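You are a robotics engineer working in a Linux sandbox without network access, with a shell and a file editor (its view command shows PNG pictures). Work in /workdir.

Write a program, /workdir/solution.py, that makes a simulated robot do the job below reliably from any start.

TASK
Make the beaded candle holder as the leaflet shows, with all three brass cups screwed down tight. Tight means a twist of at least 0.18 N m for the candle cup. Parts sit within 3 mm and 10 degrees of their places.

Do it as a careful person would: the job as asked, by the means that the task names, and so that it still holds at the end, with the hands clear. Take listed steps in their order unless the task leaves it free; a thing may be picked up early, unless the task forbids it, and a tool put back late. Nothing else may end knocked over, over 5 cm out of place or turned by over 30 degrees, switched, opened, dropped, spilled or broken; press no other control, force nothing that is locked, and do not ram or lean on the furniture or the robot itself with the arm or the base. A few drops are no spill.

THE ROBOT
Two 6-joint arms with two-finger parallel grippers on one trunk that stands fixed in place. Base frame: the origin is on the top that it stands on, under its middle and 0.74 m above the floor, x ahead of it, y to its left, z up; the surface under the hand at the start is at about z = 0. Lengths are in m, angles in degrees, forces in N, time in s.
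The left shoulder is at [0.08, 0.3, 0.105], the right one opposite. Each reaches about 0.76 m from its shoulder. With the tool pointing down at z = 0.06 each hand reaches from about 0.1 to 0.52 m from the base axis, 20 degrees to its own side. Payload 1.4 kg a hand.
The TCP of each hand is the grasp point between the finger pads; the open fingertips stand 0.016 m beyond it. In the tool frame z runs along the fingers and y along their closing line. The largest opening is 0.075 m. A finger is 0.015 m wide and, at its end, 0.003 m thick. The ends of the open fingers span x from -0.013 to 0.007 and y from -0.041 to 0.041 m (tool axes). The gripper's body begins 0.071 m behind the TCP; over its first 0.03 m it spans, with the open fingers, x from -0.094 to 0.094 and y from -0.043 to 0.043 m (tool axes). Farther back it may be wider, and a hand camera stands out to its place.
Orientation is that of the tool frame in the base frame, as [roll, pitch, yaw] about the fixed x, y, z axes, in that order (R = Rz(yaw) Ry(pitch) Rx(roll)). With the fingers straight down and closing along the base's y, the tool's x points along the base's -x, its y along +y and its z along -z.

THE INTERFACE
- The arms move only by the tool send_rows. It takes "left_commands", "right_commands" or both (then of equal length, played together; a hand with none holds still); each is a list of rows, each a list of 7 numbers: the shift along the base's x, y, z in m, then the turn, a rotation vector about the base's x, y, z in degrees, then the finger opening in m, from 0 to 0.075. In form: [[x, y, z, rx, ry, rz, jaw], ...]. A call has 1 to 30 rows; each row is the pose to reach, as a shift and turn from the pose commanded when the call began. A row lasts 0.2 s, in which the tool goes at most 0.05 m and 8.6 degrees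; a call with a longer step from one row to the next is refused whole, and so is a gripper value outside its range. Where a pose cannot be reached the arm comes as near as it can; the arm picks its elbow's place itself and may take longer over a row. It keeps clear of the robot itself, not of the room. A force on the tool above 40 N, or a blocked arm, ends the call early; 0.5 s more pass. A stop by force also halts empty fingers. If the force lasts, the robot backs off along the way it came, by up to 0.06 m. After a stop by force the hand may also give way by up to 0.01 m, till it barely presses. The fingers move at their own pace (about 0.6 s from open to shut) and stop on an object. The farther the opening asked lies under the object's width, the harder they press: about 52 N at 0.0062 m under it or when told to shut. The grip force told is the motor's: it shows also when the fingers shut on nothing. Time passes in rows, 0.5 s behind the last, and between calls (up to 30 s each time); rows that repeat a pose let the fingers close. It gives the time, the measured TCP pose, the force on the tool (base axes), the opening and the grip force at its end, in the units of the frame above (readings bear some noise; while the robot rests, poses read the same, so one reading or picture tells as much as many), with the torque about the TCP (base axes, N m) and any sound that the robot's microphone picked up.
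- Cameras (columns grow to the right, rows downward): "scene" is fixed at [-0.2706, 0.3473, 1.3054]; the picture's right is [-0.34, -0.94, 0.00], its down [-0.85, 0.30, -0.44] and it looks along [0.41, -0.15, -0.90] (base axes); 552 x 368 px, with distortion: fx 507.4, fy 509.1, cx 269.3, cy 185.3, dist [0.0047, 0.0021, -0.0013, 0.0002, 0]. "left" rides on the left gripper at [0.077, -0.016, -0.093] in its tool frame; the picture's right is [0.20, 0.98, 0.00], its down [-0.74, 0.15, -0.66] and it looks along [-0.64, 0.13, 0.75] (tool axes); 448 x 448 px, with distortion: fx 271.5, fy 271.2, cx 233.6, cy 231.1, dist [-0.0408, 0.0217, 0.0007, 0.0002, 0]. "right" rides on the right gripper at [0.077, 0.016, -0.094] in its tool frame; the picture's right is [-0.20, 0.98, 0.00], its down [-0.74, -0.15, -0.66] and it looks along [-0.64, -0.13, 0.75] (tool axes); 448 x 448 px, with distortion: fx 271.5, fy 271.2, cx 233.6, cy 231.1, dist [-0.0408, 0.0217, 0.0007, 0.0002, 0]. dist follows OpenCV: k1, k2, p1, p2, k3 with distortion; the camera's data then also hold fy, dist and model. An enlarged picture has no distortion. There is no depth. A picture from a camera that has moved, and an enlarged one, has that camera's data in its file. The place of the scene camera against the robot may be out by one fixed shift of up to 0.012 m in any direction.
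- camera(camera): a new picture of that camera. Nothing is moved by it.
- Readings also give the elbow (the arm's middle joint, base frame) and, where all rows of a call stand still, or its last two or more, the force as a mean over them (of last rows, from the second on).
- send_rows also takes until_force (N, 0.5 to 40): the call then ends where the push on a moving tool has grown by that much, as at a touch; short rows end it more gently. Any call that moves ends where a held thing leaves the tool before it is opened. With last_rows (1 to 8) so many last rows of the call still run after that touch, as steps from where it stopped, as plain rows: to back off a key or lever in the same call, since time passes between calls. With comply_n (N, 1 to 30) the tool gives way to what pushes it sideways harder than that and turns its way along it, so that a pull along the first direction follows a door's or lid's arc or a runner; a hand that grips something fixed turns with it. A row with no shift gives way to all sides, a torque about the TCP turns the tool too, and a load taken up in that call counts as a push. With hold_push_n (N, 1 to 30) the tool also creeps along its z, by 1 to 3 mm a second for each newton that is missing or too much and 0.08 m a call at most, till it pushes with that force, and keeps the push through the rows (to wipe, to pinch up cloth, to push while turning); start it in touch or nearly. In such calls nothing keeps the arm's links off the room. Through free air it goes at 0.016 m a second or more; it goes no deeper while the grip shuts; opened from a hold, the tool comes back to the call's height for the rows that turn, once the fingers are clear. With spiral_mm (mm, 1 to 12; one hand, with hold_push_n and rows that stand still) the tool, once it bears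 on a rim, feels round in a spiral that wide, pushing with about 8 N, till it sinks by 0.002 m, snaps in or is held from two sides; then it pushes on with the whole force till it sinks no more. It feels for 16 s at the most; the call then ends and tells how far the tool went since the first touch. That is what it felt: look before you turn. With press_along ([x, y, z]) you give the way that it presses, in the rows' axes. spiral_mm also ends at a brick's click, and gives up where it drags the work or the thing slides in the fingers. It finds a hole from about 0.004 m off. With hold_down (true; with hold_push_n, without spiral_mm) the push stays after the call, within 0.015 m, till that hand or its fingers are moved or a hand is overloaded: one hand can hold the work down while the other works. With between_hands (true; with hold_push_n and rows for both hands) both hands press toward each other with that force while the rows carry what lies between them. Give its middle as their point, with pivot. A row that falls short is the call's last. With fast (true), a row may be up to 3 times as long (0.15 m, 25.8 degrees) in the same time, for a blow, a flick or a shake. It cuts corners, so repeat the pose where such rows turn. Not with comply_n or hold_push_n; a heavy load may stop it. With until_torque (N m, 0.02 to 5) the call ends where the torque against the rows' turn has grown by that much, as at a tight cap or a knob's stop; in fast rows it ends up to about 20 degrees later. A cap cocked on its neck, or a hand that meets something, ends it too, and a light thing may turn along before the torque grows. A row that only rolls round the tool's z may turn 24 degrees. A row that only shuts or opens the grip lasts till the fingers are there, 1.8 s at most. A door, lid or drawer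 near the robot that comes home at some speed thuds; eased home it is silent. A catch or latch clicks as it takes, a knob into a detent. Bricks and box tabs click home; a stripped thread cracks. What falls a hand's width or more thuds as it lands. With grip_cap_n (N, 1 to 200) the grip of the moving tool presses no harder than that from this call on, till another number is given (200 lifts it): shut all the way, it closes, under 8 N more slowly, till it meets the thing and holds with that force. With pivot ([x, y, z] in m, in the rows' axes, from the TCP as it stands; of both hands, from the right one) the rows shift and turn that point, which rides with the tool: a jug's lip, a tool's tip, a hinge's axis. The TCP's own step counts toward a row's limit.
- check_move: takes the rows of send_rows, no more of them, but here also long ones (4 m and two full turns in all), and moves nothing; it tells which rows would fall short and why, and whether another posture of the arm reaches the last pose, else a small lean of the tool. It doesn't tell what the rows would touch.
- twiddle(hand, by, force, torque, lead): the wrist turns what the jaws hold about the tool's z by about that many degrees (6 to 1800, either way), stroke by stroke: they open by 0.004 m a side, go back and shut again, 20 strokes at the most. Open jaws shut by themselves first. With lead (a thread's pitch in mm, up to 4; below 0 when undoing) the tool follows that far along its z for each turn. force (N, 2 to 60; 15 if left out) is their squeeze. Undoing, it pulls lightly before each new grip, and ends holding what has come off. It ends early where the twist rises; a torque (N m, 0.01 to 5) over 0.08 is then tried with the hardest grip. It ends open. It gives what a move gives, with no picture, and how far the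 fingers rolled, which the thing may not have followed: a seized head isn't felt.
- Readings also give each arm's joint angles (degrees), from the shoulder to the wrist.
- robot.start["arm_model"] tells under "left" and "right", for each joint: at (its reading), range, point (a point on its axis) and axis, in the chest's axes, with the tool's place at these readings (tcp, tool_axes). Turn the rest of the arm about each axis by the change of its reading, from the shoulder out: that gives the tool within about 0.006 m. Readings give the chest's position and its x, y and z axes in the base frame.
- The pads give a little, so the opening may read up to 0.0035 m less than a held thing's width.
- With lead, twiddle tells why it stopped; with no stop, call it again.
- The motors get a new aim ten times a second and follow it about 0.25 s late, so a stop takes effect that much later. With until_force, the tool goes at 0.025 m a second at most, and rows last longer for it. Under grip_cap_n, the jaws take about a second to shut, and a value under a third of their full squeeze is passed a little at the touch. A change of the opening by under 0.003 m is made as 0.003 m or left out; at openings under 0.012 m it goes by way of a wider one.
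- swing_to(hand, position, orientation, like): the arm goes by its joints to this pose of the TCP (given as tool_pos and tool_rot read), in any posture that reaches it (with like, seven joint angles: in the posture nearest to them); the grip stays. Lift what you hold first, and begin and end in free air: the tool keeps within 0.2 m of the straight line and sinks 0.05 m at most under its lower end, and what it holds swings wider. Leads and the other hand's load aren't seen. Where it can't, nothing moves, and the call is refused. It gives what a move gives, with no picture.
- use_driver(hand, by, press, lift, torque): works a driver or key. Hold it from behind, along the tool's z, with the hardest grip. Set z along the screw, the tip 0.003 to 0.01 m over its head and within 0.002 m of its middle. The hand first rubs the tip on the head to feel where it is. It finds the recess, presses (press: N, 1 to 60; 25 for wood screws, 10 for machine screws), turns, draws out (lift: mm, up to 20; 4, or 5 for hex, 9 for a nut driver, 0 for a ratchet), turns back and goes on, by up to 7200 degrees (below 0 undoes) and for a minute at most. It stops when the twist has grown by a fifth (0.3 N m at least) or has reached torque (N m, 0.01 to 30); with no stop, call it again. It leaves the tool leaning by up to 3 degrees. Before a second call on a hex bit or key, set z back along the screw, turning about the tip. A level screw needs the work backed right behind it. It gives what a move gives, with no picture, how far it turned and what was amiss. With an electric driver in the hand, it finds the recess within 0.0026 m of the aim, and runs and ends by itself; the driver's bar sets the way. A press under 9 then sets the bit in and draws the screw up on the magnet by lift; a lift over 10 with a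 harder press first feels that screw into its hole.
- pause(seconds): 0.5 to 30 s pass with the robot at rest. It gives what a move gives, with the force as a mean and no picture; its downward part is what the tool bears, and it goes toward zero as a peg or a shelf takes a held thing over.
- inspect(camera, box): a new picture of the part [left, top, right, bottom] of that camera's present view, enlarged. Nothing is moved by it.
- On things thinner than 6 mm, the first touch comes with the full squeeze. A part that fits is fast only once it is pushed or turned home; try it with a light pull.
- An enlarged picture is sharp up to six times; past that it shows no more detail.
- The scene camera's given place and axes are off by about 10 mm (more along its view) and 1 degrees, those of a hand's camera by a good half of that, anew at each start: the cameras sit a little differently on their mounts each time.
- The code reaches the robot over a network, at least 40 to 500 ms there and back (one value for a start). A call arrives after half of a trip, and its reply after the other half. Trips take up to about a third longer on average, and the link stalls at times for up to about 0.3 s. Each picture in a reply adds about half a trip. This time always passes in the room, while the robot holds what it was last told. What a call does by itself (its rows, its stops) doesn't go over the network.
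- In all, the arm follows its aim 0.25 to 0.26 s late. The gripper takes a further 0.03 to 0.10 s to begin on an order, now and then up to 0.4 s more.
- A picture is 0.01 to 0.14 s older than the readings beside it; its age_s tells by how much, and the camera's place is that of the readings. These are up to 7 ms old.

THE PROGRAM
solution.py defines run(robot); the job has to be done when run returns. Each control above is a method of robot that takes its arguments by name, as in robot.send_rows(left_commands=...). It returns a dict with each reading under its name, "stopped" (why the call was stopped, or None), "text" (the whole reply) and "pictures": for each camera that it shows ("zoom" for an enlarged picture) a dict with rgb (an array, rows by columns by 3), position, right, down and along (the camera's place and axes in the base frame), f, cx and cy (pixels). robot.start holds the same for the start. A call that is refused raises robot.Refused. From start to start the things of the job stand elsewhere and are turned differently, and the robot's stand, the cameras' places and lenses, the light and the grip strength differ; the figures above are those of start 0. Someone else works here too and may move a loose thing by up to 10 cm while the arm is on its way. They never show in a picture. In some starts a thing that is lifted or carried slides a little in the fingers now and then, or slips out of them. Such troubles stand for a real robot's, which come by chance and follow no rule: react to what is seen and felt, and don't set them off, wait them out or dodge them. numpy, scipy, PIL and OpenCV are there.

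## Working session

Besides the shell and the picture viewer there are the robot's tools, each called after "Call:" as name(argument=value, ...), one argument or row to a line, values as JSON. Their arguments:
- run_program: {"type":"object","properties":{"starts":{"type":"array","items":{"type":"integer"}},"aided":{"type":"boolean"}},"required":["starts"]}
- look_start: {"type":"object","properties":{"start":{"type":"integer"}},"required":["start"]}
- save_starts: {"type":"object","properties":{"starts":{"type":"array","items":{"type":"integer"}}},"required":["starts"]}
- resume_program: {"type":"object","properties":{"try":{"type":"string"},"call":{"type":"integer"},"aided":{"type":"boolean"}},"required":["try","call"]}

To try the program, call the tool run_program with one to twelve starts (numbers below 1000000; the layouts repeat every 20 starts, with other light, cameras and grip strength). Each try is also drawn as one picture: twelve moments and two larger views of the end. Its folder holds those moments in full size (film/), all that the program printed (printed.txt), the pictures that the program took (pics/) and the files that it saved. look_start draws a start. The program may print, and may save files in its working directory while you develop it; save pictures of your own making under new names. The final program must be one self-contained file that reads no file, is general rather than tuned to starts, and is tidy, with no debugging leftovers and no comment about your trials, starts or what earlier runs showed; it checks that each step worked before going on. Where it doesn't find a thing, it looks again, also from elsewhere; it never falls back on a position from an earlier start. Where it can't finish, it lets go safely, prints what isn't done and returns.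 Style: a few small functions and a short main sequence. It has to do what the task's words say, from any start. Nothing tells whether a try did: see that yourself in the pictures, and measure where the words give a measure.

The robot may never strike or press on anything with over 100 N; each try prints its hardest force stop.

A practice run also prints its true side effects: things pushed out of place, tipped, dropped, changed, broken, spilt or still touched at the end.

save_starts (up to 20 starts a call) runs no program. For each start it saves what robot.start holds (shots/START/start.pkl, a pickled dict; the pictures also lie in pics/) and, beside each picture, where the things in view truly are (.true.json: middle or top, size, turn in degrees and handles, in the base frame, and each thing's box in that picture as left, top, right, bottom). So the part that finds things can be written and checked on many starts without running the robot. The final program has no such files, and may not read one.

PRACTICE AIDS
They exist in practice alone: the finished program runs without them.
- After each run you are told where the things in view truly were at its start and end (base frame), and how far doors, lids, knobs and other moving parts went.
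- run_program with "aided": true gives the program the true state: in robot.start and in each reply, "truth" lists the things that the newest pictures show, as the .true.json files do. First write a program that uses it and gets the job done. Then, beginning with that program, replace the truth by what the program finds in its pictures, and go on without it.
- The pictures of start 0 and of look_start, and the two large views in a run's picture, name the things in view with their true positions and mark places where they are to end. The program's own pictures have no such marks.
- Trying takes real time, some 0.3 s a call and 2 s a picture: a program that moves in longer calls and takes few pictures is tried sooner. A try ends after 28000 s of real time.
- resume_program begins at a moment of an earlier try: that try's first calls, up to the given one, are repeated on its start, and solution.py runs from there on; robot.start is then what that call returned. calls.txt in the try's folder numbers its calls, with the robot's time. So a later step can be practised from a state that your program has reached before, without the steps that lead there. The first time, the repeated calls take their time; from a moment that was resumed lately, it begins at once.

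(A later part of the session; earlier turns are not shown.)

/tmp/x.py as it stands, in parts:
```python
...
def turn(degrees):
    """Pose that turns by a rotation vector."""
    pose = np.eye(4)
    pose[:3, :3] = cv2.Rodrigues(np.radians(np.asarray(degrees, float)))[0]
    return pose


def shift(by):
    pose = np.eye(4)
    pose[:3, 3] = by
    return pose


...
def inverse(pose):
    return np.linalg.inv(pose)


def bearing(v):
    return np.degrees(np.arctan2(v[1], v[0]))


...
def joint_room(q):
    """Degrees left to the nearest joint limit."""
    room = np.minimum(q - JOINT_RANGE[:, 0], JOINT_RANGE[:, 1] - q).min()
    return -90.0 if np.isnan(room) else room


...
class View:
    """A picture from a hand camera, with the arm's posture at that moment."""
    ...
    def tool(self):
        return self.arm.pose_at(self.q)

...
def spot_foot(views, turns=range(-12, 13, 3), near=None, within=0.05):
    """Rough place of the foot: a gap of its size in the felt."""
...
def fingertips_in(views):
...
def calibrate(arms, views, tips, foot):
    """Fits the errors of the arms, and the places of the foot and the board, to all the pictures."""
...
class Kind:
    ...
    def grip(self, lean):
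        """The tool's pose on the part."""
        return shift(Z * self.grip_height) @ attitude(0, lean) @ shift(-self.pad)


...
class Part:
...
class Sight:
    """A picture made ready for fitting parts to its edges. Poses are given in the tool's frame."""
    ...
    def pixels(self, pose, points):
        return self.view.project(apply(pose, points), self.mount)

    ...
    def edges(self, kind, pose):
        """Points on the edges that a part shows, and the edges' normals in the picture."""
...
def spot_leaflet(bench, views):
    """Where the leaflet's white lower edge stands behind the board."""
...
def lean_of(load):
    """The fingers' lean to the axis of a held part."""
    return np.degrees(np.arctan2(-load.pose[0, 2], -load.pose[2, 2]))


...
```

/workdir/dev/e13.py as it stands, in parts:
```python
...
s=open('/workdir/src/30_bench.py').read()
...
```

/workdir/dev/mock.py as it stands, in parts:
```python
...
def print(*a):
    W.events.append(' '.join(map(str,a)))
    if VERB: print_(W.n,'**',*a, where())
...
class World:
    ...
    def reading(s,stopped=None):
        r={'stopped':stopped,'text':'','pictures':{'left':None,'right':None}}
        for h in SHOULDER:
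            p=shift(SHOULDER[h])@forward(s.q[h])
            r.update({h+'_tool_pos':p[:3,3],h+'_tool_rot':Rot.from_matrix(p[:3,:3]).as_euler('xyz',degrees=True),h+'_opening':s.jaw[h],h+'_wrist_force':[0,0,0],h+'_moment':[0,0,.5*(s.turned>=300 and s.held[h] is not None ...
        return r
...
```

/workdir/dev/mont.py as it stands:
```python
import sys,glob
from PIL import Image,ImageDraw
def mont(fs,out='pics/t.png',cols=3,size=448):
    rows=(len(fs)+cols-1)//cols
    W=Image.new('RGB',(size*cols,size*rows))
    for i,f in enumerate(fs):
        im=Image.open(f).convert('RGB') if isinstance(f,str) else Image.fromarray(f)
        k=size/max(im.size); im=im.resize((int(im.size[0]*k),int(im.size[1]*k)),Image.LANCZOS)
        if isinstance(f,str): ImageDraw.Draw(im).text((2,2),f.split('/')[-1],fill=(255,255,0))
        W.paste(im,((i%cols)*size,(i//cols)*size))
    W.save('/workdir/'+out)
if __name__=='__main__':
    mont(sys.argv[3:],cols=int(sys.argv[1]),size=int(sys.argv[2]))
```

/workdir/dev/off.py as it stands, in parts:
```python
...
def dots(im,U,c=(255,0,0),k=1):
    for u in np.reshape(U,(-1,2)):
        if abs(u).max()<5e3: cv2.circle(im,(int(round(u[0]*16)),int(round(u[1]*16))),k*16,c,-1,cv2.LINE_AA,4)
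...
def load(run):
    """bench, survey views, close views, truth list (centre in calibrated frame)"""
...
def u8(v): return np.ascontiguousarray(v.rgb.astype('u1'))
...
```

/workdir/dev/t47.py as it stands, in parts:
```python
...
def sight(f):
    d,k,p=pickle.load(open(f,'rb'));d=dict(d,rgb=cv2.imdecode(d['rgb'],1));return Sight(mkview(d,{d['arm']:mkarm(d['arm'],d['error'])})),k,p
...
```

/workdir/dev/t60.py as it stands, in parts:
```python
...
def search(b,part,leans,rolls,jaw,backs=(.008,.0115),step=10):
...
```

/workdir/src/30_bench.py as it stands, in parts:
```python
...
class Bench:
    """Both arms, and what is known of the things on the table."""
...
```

```bash
cd /workdir; sed -n 1130,1735p solution.py | tail -c +29001
```

```text
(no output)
```

```bash
cd /workdir; ls runs | tail -30; ls runs/046_start207; head -c 1500 runs/046_start207/calls.txt; echo; cat runs/046_start207/pics/375_*.json | head -c 1500; echo; cat dev/seq.py | head -40; cat dev/off.py | head -60
```

```text
040_start153
040_start154
040_start156
041_start144
042_start145
043_start145
044_start164
044_start165
044_start166
044_start169
044_start171
044_start172
044_start173
044_start176
044_start184
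044_start185
045_start176
046_start200
046_start201
046_start202
046_start203
046_start206
046_start207
046_start208
046_start210
046_start214
046_start215
046_start217
046_start219
047_start203
calls.txt
film
film.png
pics
printed.txt
solution.py
1 2.0 s send_rows
2 4.3 s send_rows
3 6.3 s send_rows
4 8.6 s send_rows
5 11.3 s send_rows
6 11.4 s camera
7 13.7 s send_rows
8 13.9 s camera
9 16.2 s send_rows
10 16.4 s camera
11 18.5 s send_rows
12 18.7 s camera
13 20.8 s send_rows
14 20.9 s camera
15 23.4 s send_rows
16 23.6 s camera
17 25.9 s send_rows
18 26.1 s camera
19 28.4 s send_rows
20 28.5 s camera
21 30.9 s send_rows
22 31.0 s camera
23 32.9 s send_rows
24 33.1 s inspect
25 34.8 s send_rows
26 34.9 s inspect
27 36.6 s send_rows
28 36.8 s inspect
29 41.9 s send_rows
30 42.0 s camera
31 44.8 s send_rows
32 44.9 s camera
33 49.2 s send_rows
34 49.4 s camera
35 51.7 s send_rows
36 51.9 s camera
37 56.2 s send_rows
38 57.5 s send_rows
39 57.6 s camera
40 59.7 s send_rows
41 59.9 s camera
42 62.0 s send_rows
43 62.1 s camera
44 64.0 s send_rows
45 64.2 s camera
46 66.5 s send_rows
47 66.7 s camera
48 69.0 s send_rows
49 69.1 s camera
50 71.1 s send_rows
51 71.2 s inspect
52 72.9 s send_rows
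53 73.1 s inspect
54 74.8 s send_rows
55 75.0 s inspect
56 78.5 s send_rows
57 78.6 s camera
58 82.4 s send_rows
59 82.5 s camera
60 86.3 s send_rows
61 86.4 s camera
62 88.3 s send_rows
63 88.5 s camera
64 92.2 s send_rows
65 92.4 s camera
66 94.9 s send_rows
67 95.0 s camera
68 98.8 s send_rows
69 118.0 s send_rows
70 120.7 s send_rows
71 120.9 s inspect
72 123.0 s send_rows
73 124.9 s send_rows
74 126.1 s send_rows
75 128.2 s send_rows
76 130.1 s send_rows
77 130.2 s inspect
78 134.2 s send_rows
79 134.4 s camera
80 134.6 s inspe
{"position": [0.2327, 0.0414, 0.1998], "right": [-0.7019, 0.7039, 0.1082], "down": [0.3921, 0.255, 0.8839], "along": [0.5945, 0.6628, -0.4551], "f": 1101.0, "cx": 230.5, "cy": 257.2, "age_s": 0.045}
import re,sys
for d in sys.argv[1:]:
    L=open(f'/workdir/runs/{d}/calls.txt').read().split('\n')
    seq=''.join({'send_rows':'.','camera':'C','inspect':'z'}.get(next((w for w in re.findall(r'\w+',l) if w in('send_rows','camera','inspect')),''),'?') for l in L)
    print(d)
    for i in range(0,min(len(seq),400),100): print(i,seq[i:i+100])
"""offline helpers: exec src, rebuild views"""
import glob,pickle,sys,time,json
sys.path.insert(0,'/workdir/dev')
from mont import mont
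for f in sorted(glob.glob('/workdir/src/*.py')): exec(compile(open(f).read(),f,'exec'))
def log(*a,**k): pass
np.set_printoptions(precision=4,suppress=True,linewidth=170)
def mkarm(h,err=None):
    a=Arm.__new__(Arm);a.hand=h;a.error=np.zeros(17) if err is None else err;a.load=None;return a
def mkview(d,arms):
    v=View.__new__(View);v.__dict__.update(d);v.arm=arms[d['arm']];v.load=None;v.rgb=d['rgb'].astype('f4');return v
def dots(im,U,c=(255,0,0),k=1):
    for u in np.reshape(U,(-1,2)):
        if abs(u).max()<5e3: cv2.circle(im,(int(round(u[0]*16)),int(round(u[1]*16))),k*16,c,-1,cv2.LINE_AA,4)
def truth(s):
    L={}
    for c in('scene','left','right'):
        for t in json.load(open(f'/workdir/shots/{s%20}/pics/000_{c}.true.json'))['things']: L[t['name'],tuple(t['centre'])]=t
    return list(L.values())
def load(run):
    """bench, survey views, close views, truth list (centre in calibrated frame)"""
    f=sorted(glob.glob(f'/workdir/runs/{run}/state_*.pkl'),key=lambda f:int(f.split('_')[-1][:-4]))[0]
    d,T=pickle.load(open(f,'rb'));b=Bench.__new__(Bench);b.__dict__.update(d)
    arms={e['hand']:mkarm(e['hand'],e['error']) for e in d['arms']};b.arms=list(arms.values());b.loose=[]
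    V=[mkview(x,arms) for x in pickle.load(open(f'/workdir/runs/{run}/views.pkl','rb'))]
    try: C=[mkview(x,arms) for x in pickle.load(open(f'/workdir/runs/{run}/close.pkl','rb'))]
    except FileNotFoundError: C=[]
    tf=[t for t in T if t['name']=='slate foot'][0]['centre']
    for t in T: t['p']=apply(b.foot,np.array(t['centre'])-[tf[0],tf[1],0])
    return b,V,C,T
def u8(v): return np.ascontiguousarray(v.rgb.astype('u1'))
def state(run,n):
    d,_=pickle.load(open(f'/workdir/runs/{run}/state_{n}.pkl','rb'));b=Bench.__new__(Bench);b.__dict__.update(d);K={k.name:k for k in KINDS}
    b.arms=[mkarm(e['hand'],e['error']) for e in d['arms']];b.stacks=[[K[k] for k in s] for s in d['stacks']];b.loose=[Part(K[p['kind']],p['pose']) for p in d['loose']];b.tried=[]
    return b
```

```bash
cd /workdir; cat dev/t59.py; cat dev/rsum.py; cat dev/t60.py; cat dev/log.py | head -80
```

```text
"""rolled beads: python t59.py FIRST LAST -> cases in /tmp/roll_*.pkl"""
import sys; A=sys.argv[1:]; sys.argv=['x']
exec(open('/workdir/dev/mock.py').read().split("if __name__")[0])
def obstacle(b,p,r,on_board):
    bx,by=b.board[:2,3]; l=apply(inverse(b.leaflet),p); f=apply(inverse(b.foot),p)
    def box(v,h): return np.linalg.norm(np.maximum(abs(np.array(v))-h,0))
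    D=dict(leaflet=box([l[0]-.096,l[1]],[.096,.21])+.003,care=box([p[0]-bx-.109,p[1]-by+.7],[.096,.21])+.005,foot=box(f[:2],FOOT_HALF),
        base=box(abs(p[:2])-[.06,.3],[.04,.1]),pole=np.hypot(*p[:2])-.045,part=min([np.hypot(*(q.pose[:2,3]-p[:2]))-q.kind.radius for q in b.loose]+[1]),
        board=1 if on_board else box(f[:2],BOARD_HALF))
    k=min(D,key=D.get); return k if D[k]<r else None
def case(seed):
    w=World(seed,0); b=w.bench; rng=w.rng; b.tried=[]; n=rng.integers(10)
    for k,r in ORDER[:n]:
        b.stacks[r].append(k); b.loose.remove(next(p for p in b.loose if p.kind is k))
    kind,rod=ORDER[n]; part=next(p for p in b.loose if p.kind is kind); b.loose.remove(part)
    for i in range(99):
        p=part.pose[:3,3]+(apply(b.foot,RODS[rod])-part.pose[:3,3])*rng.choice([0,rng.random()])
        on=b.ground(p)>0
        if not obstacle(b,p,kind.radius,on): break
    a=rng.uniform(0,7); d=np.array([np.cos(a),np.sin(a),0]); hit=None; off=False
    for s in range(int(rng.exponential(.12)/.002)):
        if on and b.ground(p+d*.002)==0: on=False; p=p+d*kind.radius*1.1
        f=apply(inverse(b.foot),p); off=off or beyond(f[:2],BOARD_HALF)>kind.radius
        hit=obstacle(b,p+d*.002,kind.radius,on or not off)
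        if hit: break
        p=p+d*.002
    if not on and not off:
        while beyond(apply(inverse(b.foot),p)[:2],BOARD_HALF)<kind.radius and hit is None: p=p+d*.002; hit=obstacle(b,p,kind.radius,True)
    part=Part(kind,rest_on(kind,p[:2],rng.choice([0,0,rng.uniform(50,130)]) if kind is not DISC else 0,rng.uniform(0,360))); b.loose.append(part)
    return b,part,rod,hit
if A:
  for seed in range(int(A[0]),int(A[1])):
    b,part,rod,hit=case(seed); p=part.pose[:3,3]
    inplan=(PLAN[0,0]<p[:2]).all() and (p[:2]<PLAN[-1,-1]).all()
    seen=inplan and b.in_the_open(np.array([*p[:2],b.ground(p)]))
    g=detour_plan(b,part)
    print_(seed,hit,'ok' if seen and g else ('' if seen else 'unseen')+('' if g else 'nograsp'),part.kind.name.split()[0],p[:2].round(3),b.foot[:2,3].round(2),flush=True)
import sys,collections
L=[l.split() for f in sys.argv[1:] for l in open(f)]
C=collections.Counter((l[1],l[2]) for l in L)
print(len(L),'ok',sum(l[2]=='ok' for l in L))
for h in sorted({l[1] for l in L}): print(h,{k[1]:v for k,v in C.items() if k[0]==h})
import sys; sys.argv=['x']
exec(open('/workdir/dev/t59.py').read())
S=[int(l.split()[0]) for f in('/tmp/r1.txt','/tmp/r2.txt') for l in open(f) if 'nograsp' in l]
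def search(b,part,leans,rolls,jaw,backs=(.008,.0115),step=10):
    for arm in b.arms:
        hand=hand_spheres(arm,jaw)
        for lean in leans:
            for roll in rolls:
                for back in backs:
                    for h in range(0,360,step):
                        pose=shift(part.pose[:3,3])@attitude(h,lean)@turn(X*roll)@shift(Z*-back)
                        if merit(b,arm,[pose,shift(Z*.02)@pose,shift(Z*HOVER)@pose],hand,[part])>0: return f'{arm.hand[0]}{h}/{lean}/{roll}'
def c203():
    b,part,rod,hit=case(3); b.loose.remove(part); p=Part(LARGE,shift([b.board[0,3]+.108,b.board[1,3]-.477,.0165])); b.loose.append(p); return b,p,0,'care'
for seed in [-1]+S:
    b,part,rod,hit=case(seed) if seed>=0 else c203(); k=part.kind; j=k.grip_width+JAW_ROOM
    print_(seed,hit,k.name[:5],part.pose[:2,3].round(2),'now',bool(detour_plan(b,part)),'| narrow',search(b,part,range(-50,51,10),[0],j),'| lean',search(b,part,(60,70,-60),[0],j),'| roll',search(b,part,range(-40,61,10),[-15,15,-30,30],j,(.0115,)),flush=True)


_R = None; _T = {}
def tilt_of(pose): return angle_between(pose[:3, 2], Z)
def _fmt(x):
    if isinstance(x, np.ndarray): return '[' + ' '.join('%.1f' % v for v in x.ravel()) + ']'
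    if isinstance(x, (float, np.floating)): return '%.4f' % x if abs(x) < .1 else '%.2f' % x
    return str(x)
_LOG = open('log.txt', 'w')
def log(*a, show=None, site=None, truth=None, state=None, short=None):
    a = list(a)
    if short is not None:
        a = [l[:200] for l in short.split('\n') if 'short' in l or 'reach' in l or 'sound' in l or 'heard' in l]
        if not a: return
    if state is not None: save_state(state)
    if show:
        s, k, p = show; im = np.ascontiguousarray(s.view.rgb.astype('u1'))
        for u in s.pixels(p, s.edges(k, p)[0]):
            if abs(u).max() < 3e3: cv2.circle(im, (int(u[0] * 16), int(u[1] * 16)), 16, (255, 0, 0), -1, cv2.LINE_AA, 4)
        cv2.imwrite(f'fit_{_R.n:04d}.jpg', im[..., ::-1])
        pickle.dump((dict(s.view.__dict__, arm=s.view.arm.hand, error=s.view.arm.error, load=None, rgb=cv2.imencode('.png', s.view.rgb.astype('u1'))[1]), k.name, p), open(f'fit_{_R.n:04d}.pkl', 'wb'))
    if site:
        marks, p = site; v = marks[-1].view; im = np.ascontiguousarray(v.rgb.astype('u1'))
        for m in marks:
            if m.view is v:
                for u, e in zip(m.pixels, m.misfit(p, v.camera())):
                    cv2.circle(im, (int(u[0] * 16), int(u[1] * 16)), 16, (255, 0, 0) if abs(e) > 1.2 else (0, 0, 255), -1, cv2.LINE_AA, 4)
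        cv2.imwrite(f'site_{_R.n:04d}.jpg', im[..., ::-1])
    if truth and _R.truth:
        arm, rod = truth
        for t in _R.truth:
            if t['name'] == 'slate foot': _T['foot'] = t
        L = [t for t in _R.truth if arm.load and t['name'] == arm.load.kind.name]
        if L and 'foot' in _T:
            f = _T['foot']; tip = apply(level_pose([*f['centre'][:2], f['yaw'] + 90]), RODS[rod])
            t = min(L, key=lambda t: np.linalg.norm(t['centre'] - tip))
            a += ['TRUE', (t['centre'] - tip - Z * arm.load.kind.height / 2) * 1e3, t['tilt'], t['yaw'], 'foot', np.array([*f['centre'][:2], f['yaw']]) * [1e3, 1e3, 1]]
    print(_R.n, *map(_fmt, a), file=_LOG, flush=True)
_print = print
def print(*a, **k):
    if 'file' not in k: log('PRINT', *a)
    _print(*a, **k)
def save_state(bench, extra=None):
    d = dict(bench.__dict__, arms=[{k: v for k, v in a.__dict__.items() if k not in ('robot', 'reply', 'wide_view')} for a in bench.arms])
    d['wide'] = [dict(a.wide_view.__dict__, arm=None, rgb=np.zeros((448, 1))) for a in bench.arms]
    d['loose'] = [dict(p.__dict__, kind=p.kind.name) for p in bench.loose]
    d['lookouts'] = None
    d['stacks'] = [[k.name for k in s] for s in bench.stacks]
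    pickle.dump((d, extra), open(f'state_{_R.n}.pkl', 'wb'))
def load_state(run, n):
    d, extra = pickle.load(open(f'/workdir/runs/{run}/state_{n}.pkl', 'rb'))
    bench = Bench.__new__(Bench); K = {k.name: k for k in KINDS}
    bench.__dict__.update(d); bench.arms = []
    for e, w in zip(d['arms'], d['wide']):
        a = Arm.__new__(Arm); a.__dict__.update(e, robot=_R, reply=_R.r.pause(seconds=.5))
        a.wide_view = View.__new__(View); a.wide_view.__dict__.update(w, arm=a); bench.arms.append(a)
    _R.n += 2; bench.lookouts = itertools.cycle((0.8, 0.9, 1))
    bench.stacks = [[K[k] for k in s] for s in d['stacks']]
    bench.loose = [Part(K[p['kind']], p['pose']) for p in d['loose']]
    return bench
_run = run
def run(robot):
    global _R, Bench, survey, ORDER
    _R = Counted(robot)
    if robot.start['time_s'] > 1:
        name, n = open('/workdir/dev/resume.txt').read().split()
        _R.n = int(n); b = load_state(name, int(n)); _add = add_part; done = [sum(map(len, b.stacks))]
        def add(bench, kind, rod, again):
            if done[0] > 0: done[0] -= 1
            else: _add(bench, kind, rod, again)
        globals().update(add_part=add, Bench=lambda r: b, survey=lambda b: None)
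    _run(_R)
    log('END', _R.last.get('time_s'))
```

Call:
save_starts(
  starts=[207],
)

```text
shots/207: start.pkl, pics/000_scene.true.json, pics/000_right.true.json, pics/000_left.true.json
```

```bash
cd /workdir; ls runs/046_start207/pics | grep png | sed -n 1,45p | tr '\n' ' '; echo; ls runs/046_start207/pics | grep png | awk -F_ '$1>=340 && $1<=395' | tr '\n' ' '; sed -n 350,385p runs/046_start207/calls.txt; cat runs/046_start207/printed.txt; cat runs/046_start207/pics/374_*.json
```

```text
000_left.png 000_right.png 000_scene.png 007_left.png 010_left.png 012_left.png 015_left.png 017_left.png 019_left.png 022_left.png 024_left.png 027_left.png 029_zoom.png 031_zoom.png 034_zoom.png 037_left.png 039_left.png 042_left.png 044_left.png 048_right.png 050_right.png 053_right.png 055_right.png 057_right.png 060_right.png 062_zoom.png 064_zoom.png 067_zoom.png 069_right.png 072_right.png 074_right.png 077_right.png 079_right.png 082_right.png 087_zoom.png 094_zoom.png 097_left.png 098_zoom.png 102_left.png 103_zoom.png 108_zoom.png 115_left.png 116_zoom.png 121_zoom.png 128_zoom.png 
340_right.png 341_zoom.png 349_zoom.png 355_right.png 356_zoom.png 359_zoom.png 367_zoom.png 369_right.png 370_zoom.png 374_right.png 375_zoom.png 390_left.png 392_left.png 394_left.png 350 565.5 s send_rows
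351 565.7 s camera
352 567.8 s send_rows
353 568.0 s camera
354 570.1 s send_rows
355 570.3 s camera
356 572.6 s send_rows
357 572.7 s camera
358 575.1 s send_rows
359 575.2 s camera
360 577.5 s send_rows
361 577.7 s camera
362 580.0 s send_rows
363 580.2 s camera
364 584.7 s send_rows
365 584.9 s camera
366 587.8 s send_rows
367 588.0 s camera
368 592.7 s send_rows
369 592.8 s camera
370 598.0 s send_rows
371 599.2 s send_rows
372 600.7 s send_rows
373 600.8 s camera
374 603.0 s send_rows
375 603.1 s camera
376 605.0 s send_rows
377 605.2 s camera
378 607.1 s send_rows
379 607.3 s camera
380 609.4 s send_rows
381 609.5 s camera
382 611.7 s send_rows
383 611.9 s camera
384 615.4 s send_rows
385 615.5 s camera
Trouble: the large bead is not where it was
Trouble: a pose is out of reach
{"position": [0.2327, 0.0414, 0.1998], "right": [-0.7019, 0.7039, 0.1082], "down": [0.3921, 0.255, 0.8839], "along": [0.5945, 0.6629, -0.4551], "f": 271.5, "cx": 233.6, "cy": 231.1, "fy": 271.2, "dist": [-0.0408, 0.0217, 0.0007, 0.0002, 0], "model": "radial", "age_s": 0.027}
```

```bash
cd /workdir; cat > dev/replay.py <<'EOF'
"""rebuild views of an unaided run from its pictures: R=Replay(run,start)"""
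from off import *
import os
class Dummy:
    def __init__(s,start): s.start=start
class Replay:
    def __init__(s,run,start):
        s.dir=f'/workdir/runs/{run}_start{start}/pics'; st=pickle.load(open(f'/workdir/shots/{start}/start.pkl','rb'))
        s.b=Bench(Dummy(st)); s.arms={a.hand:a for a in s.b.arms}
        s.names=sorted((f[:-4] for f in os.listdir(s.dir) if f.endswith('png') and not f.startswith('000')),key=lambda f:int(f.split('_')[0]))
    def view(s,name,opening,hand=None):
        if not isinstance(name,str): name=next(n for n in s.names if int(n.split('_')[0])==name)
        p=json.load(open(f'{s.dir}/{name}.json')); p['rgb']=cv2.imread(f'{s.dir}/{name}.png')[...,::-1]
        a=s.arms[hand or name.split('_')[1]]; c=shift(p['position']); M=np.column_stack([p['right'],p['down'],p['along']]); u,_,vt=np.linalg.svd(M); c[:3,:3]=u@vt
        t=c@inverse(a.wide_view.given_mount); R=t[:3,:3]
        a.reply={a.hand+'_tool_pos':t[:3,3],a.hand+'_tool_rot':np.degrees([np.arctan2(R[2,1],R[2,2]),-np.arcsin(R[2,0]),np.arctan2(R[1,0],R[0,0])]),a.hand+'_opening':opening}
        return View(a,p)
    def survey(s):
        views,tips,hand,z,op=[],[],None,[],.075
        for n in s.names:
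            k=n.split('_')[1]
            if k=='zoom':
                if len(tips)>=2 : break
                z.append(s.view(n,(.016,.038,.06)[len(z)],hand))
                if len(z)==3: tips.append(fingertips_in(z)); z=[]; op=.06
            else:
                if k!=hand: op=.075
                hand=k; views.append(s.view(n,op))
        foot=spot_foot([v for v in views[:9]])
        s.b.foot,s.b.board,c,m=calibrate(s.b.arms,views,sum(tips,[]),foot); s.b.leaflet=spot_leaflet(s.b,views); s.views=views
        print('calib',c,m,s.b.foot[:2,3],[a.error.round(4) for a in s.b.arms])
def draw(sight,kind,pose):
    im=u8(sight.view); dots(im,sight.pixels(pose,sight.edges(kind,pose)[0])); return im
EOF
cat > dev/t61.py <<'EOF'
from replay import *
R=Replay('046',207); R.survey(); a=R.arms['right']; k=ROUND; ims=[]
before=inverse(k.grip(25))
for n in (367,370,375):
    v=R.view(n,k.grip_width-.002,'right'); sight=Sight(v)
    guesses=[before@turn([x,y,0]) for x in (0,-12,12) for y in (0,-12,12,-24,24)]
    pose,share=sight.search(k,guesses,.009,np.array([.002,.002,.002,10,10]))
    print(n,share,pose[:3,3]*1e3,lean_of(Part(k,pose)),pose[1,2],v.q.round(1),joint_room(v.q),(v.tool()@pose)[:3,3],(v.tool()@pose)[:3,2]); ims.append(draw(sight,k,pose))
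    before=pose@turn(Z*(bearing(pose[1,:3])-90))
cv2.imwrite('/workdir/pics/t.png',np.hstack(ims)[...,::-1])
EOF
cd dev; python t61.py
```

```text
calib 3793 0.2626196187360416 [0.3105 0.1351] [array([ 0.2669,  0.1134,  0.1553, -2.0853, -0.1781,  0.4172, -0.0006, -0.0002, -0.0009,  0.2879, -0.9726,  0.0037,  0.0012, -0.0097,  0.1783,  0.1297, -0.0776]), array([-0.2787,  0.5407, -0.2597, -1.8126,  1.5942, -4.7056,  0.0003,  0.0003,  0.0014, -0.4462, -0.6721,  0.0055,  0.0025, -0.0016,  0.2321,  0.0018,  0.3622])]
367 0.9096700407093125 [-0.766   0.1326  9.5791] 24.85185381902982 0.0052825333780175295 [ 13.8  10.2 106.7  55.1  20.8 -57.3] 31.938972958645017 [ 0.3791 -0.19    0.0593] [0.014  0.0139 0.9998]
370 0.9050663304400883 [-0.9531  0.0947  9.7061] 24.514371809985096 0.006287006343177681 [59.6 22.9 72.4 53.7 -0.7  4.2] 33.33090205385612 [0.2979 0.1092 0.1505] [-0.0802 -0.1148  0.9902]
375 0.9104985856279073 [-0.7095  0.1384  9.4864] 20.414897718304186 -0.0004747807988696584 [59.6 42.4 42.4 72.6  0.4  4.1] 13.443004806450972 [0.3098 0.1352 0.1342] [-0.0196 -0.062   0.9979]
```

```bash
cd /workdir; ls runs/046_start203/film runs/047_start203 runs/047_start203/pics | head -60; python - <<'EOF'
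import json
for s in (3,):
  for c in('scene','left','right'):
    for t in json.load(open(f'/workdir/shots/{s}/pics/000_{c}.true.json'))['things']:
        if 'bead' not in t['name'] and 'cup' not in t['name']: print(c,{k:v for k,v in t.items()})
EOF
```

```text
runs/046_start203/film:
00_0s.png
01_36s.png
02_76s.png
03_135s.png
04_189s.png
05_264s.png
06_367s.png
07_510s.png
08_697s.png
09_820s.png
10_964s.png
11_1085s.png

runs/047_start203:
calls.txt
film
film.png
pics
printed.txt
solution.py

runs/047_start203/pics:
169_zoom.json
169_zoom.png
172_scene.json
172_scene.png
174_scene.json
174_scene.png
176_scene.json
176_scene.png
scene {'name': 'slate foot', 'centre': [0.355, 0.135, 0.086], 'size': [0.26, 0.075, 0.149], 'yaw': -90.0, 'tilt': 0, 'foot_top_z': [0.012, 0.161], 'box': [181, 116, 285, 165]}
scene {'name': 'candle board', 'centre': [0.355, 0.135, 0.006], 'size': [0.62, 0.26, 0.012], 'yaw': -90.0, 'tilt': 0, 'foot_top_z': [0.0, 0.012], 'box': [123, 83, 357, 214]}
scene {'name': 'candle holder leaflet', 'centre': [0.614, 0.125, 0.133], 'size': [0.42, 0.193, 0.265], 'yaw': -90.0, 'tilt': 0, 'foot_top_z': [0.0, 0.265], 'box': [170, -8, 356, 102]}
scene {'name': 'polish bottle', 'centre': [0.245, -0.51, 0.041], 'size': [0.03, 0.03, 0.082], 'yaw': -90.0, 'tilt': 0, 'foot_top_z': [0.0, 0.082], 'box': [465, 226, 492, 240]}
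left {'name': 'slate foot', 'centre': [0.355, 0.135, 0.086], 'size': [0.26, 0.075, 0.149], 'yaw': -90.0, 'tilt': 0, 'foot_top_z': [0.012, 0.161], 'box': [-1, -3, 196, 151]}
left {'name': 'candle board', 'centre': [0.355, 0.135, 0.006], 'size': [0.62, 0.26, 0.012], 'yaw': -90.0, 'tilt': 0, 'foot_top_z': [0.0, 0.012], 'box': [-1, -4, 469, 251]}
left {'name': 'candle holder leaflet', 'centre': [0.614, 0.125, 0.133], 'size': [0.42, 0.193, 0.265], 'yaw': -90.0, 'tilt': 0, 'foot_top_z': [0.0, 0.265], 'box': [-2, 236, 250, 467]}
left {'name': 'polish bottle', 'centre': [0.245, -0.51, 0.041], 'size': [0.03, 0.03, 0.082], 'yaw': -90.0, 'tilt': 0, 'foot_top_z': [0.0, 0.082]}
right {'name': 'slate foot', 'centre': [0.355, 0.135, 0.086], 'size': [0.26, 0.075, 0.149], 'yaw': -90.0, 'tilt': 0, 'foot_top_z': [0.012, 0.161]}
right {'name': 'candle board', 'centre': [0.355, 0.135, 0.006], 'size': [0.62, 0.26, 0.012], 'yaw': -90.0, 'tilt': 0, 'foot_top_z': [0.0, 0.012], 'box': [281, -4, 469, 230]}
right {'name': 'candle holder leaflet', 'centre': [0.614, 0.125, 0.133], 'size': [0.42, 0.193, 0.265], 'yaw': -90.0, 'tilt': 0, 'foot_top_z': [0.0, 0.265], 'box': [373, 229, 470, 467]}
right {'name': 'polish bottle', 'centre': [0.245, -0.51, 0.041], 'size': [0.03, 0.03, 0.082], 'yaw': -90.0, 'tilt': 0, 'foot_top_z': [0.0, 0.082]}
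```

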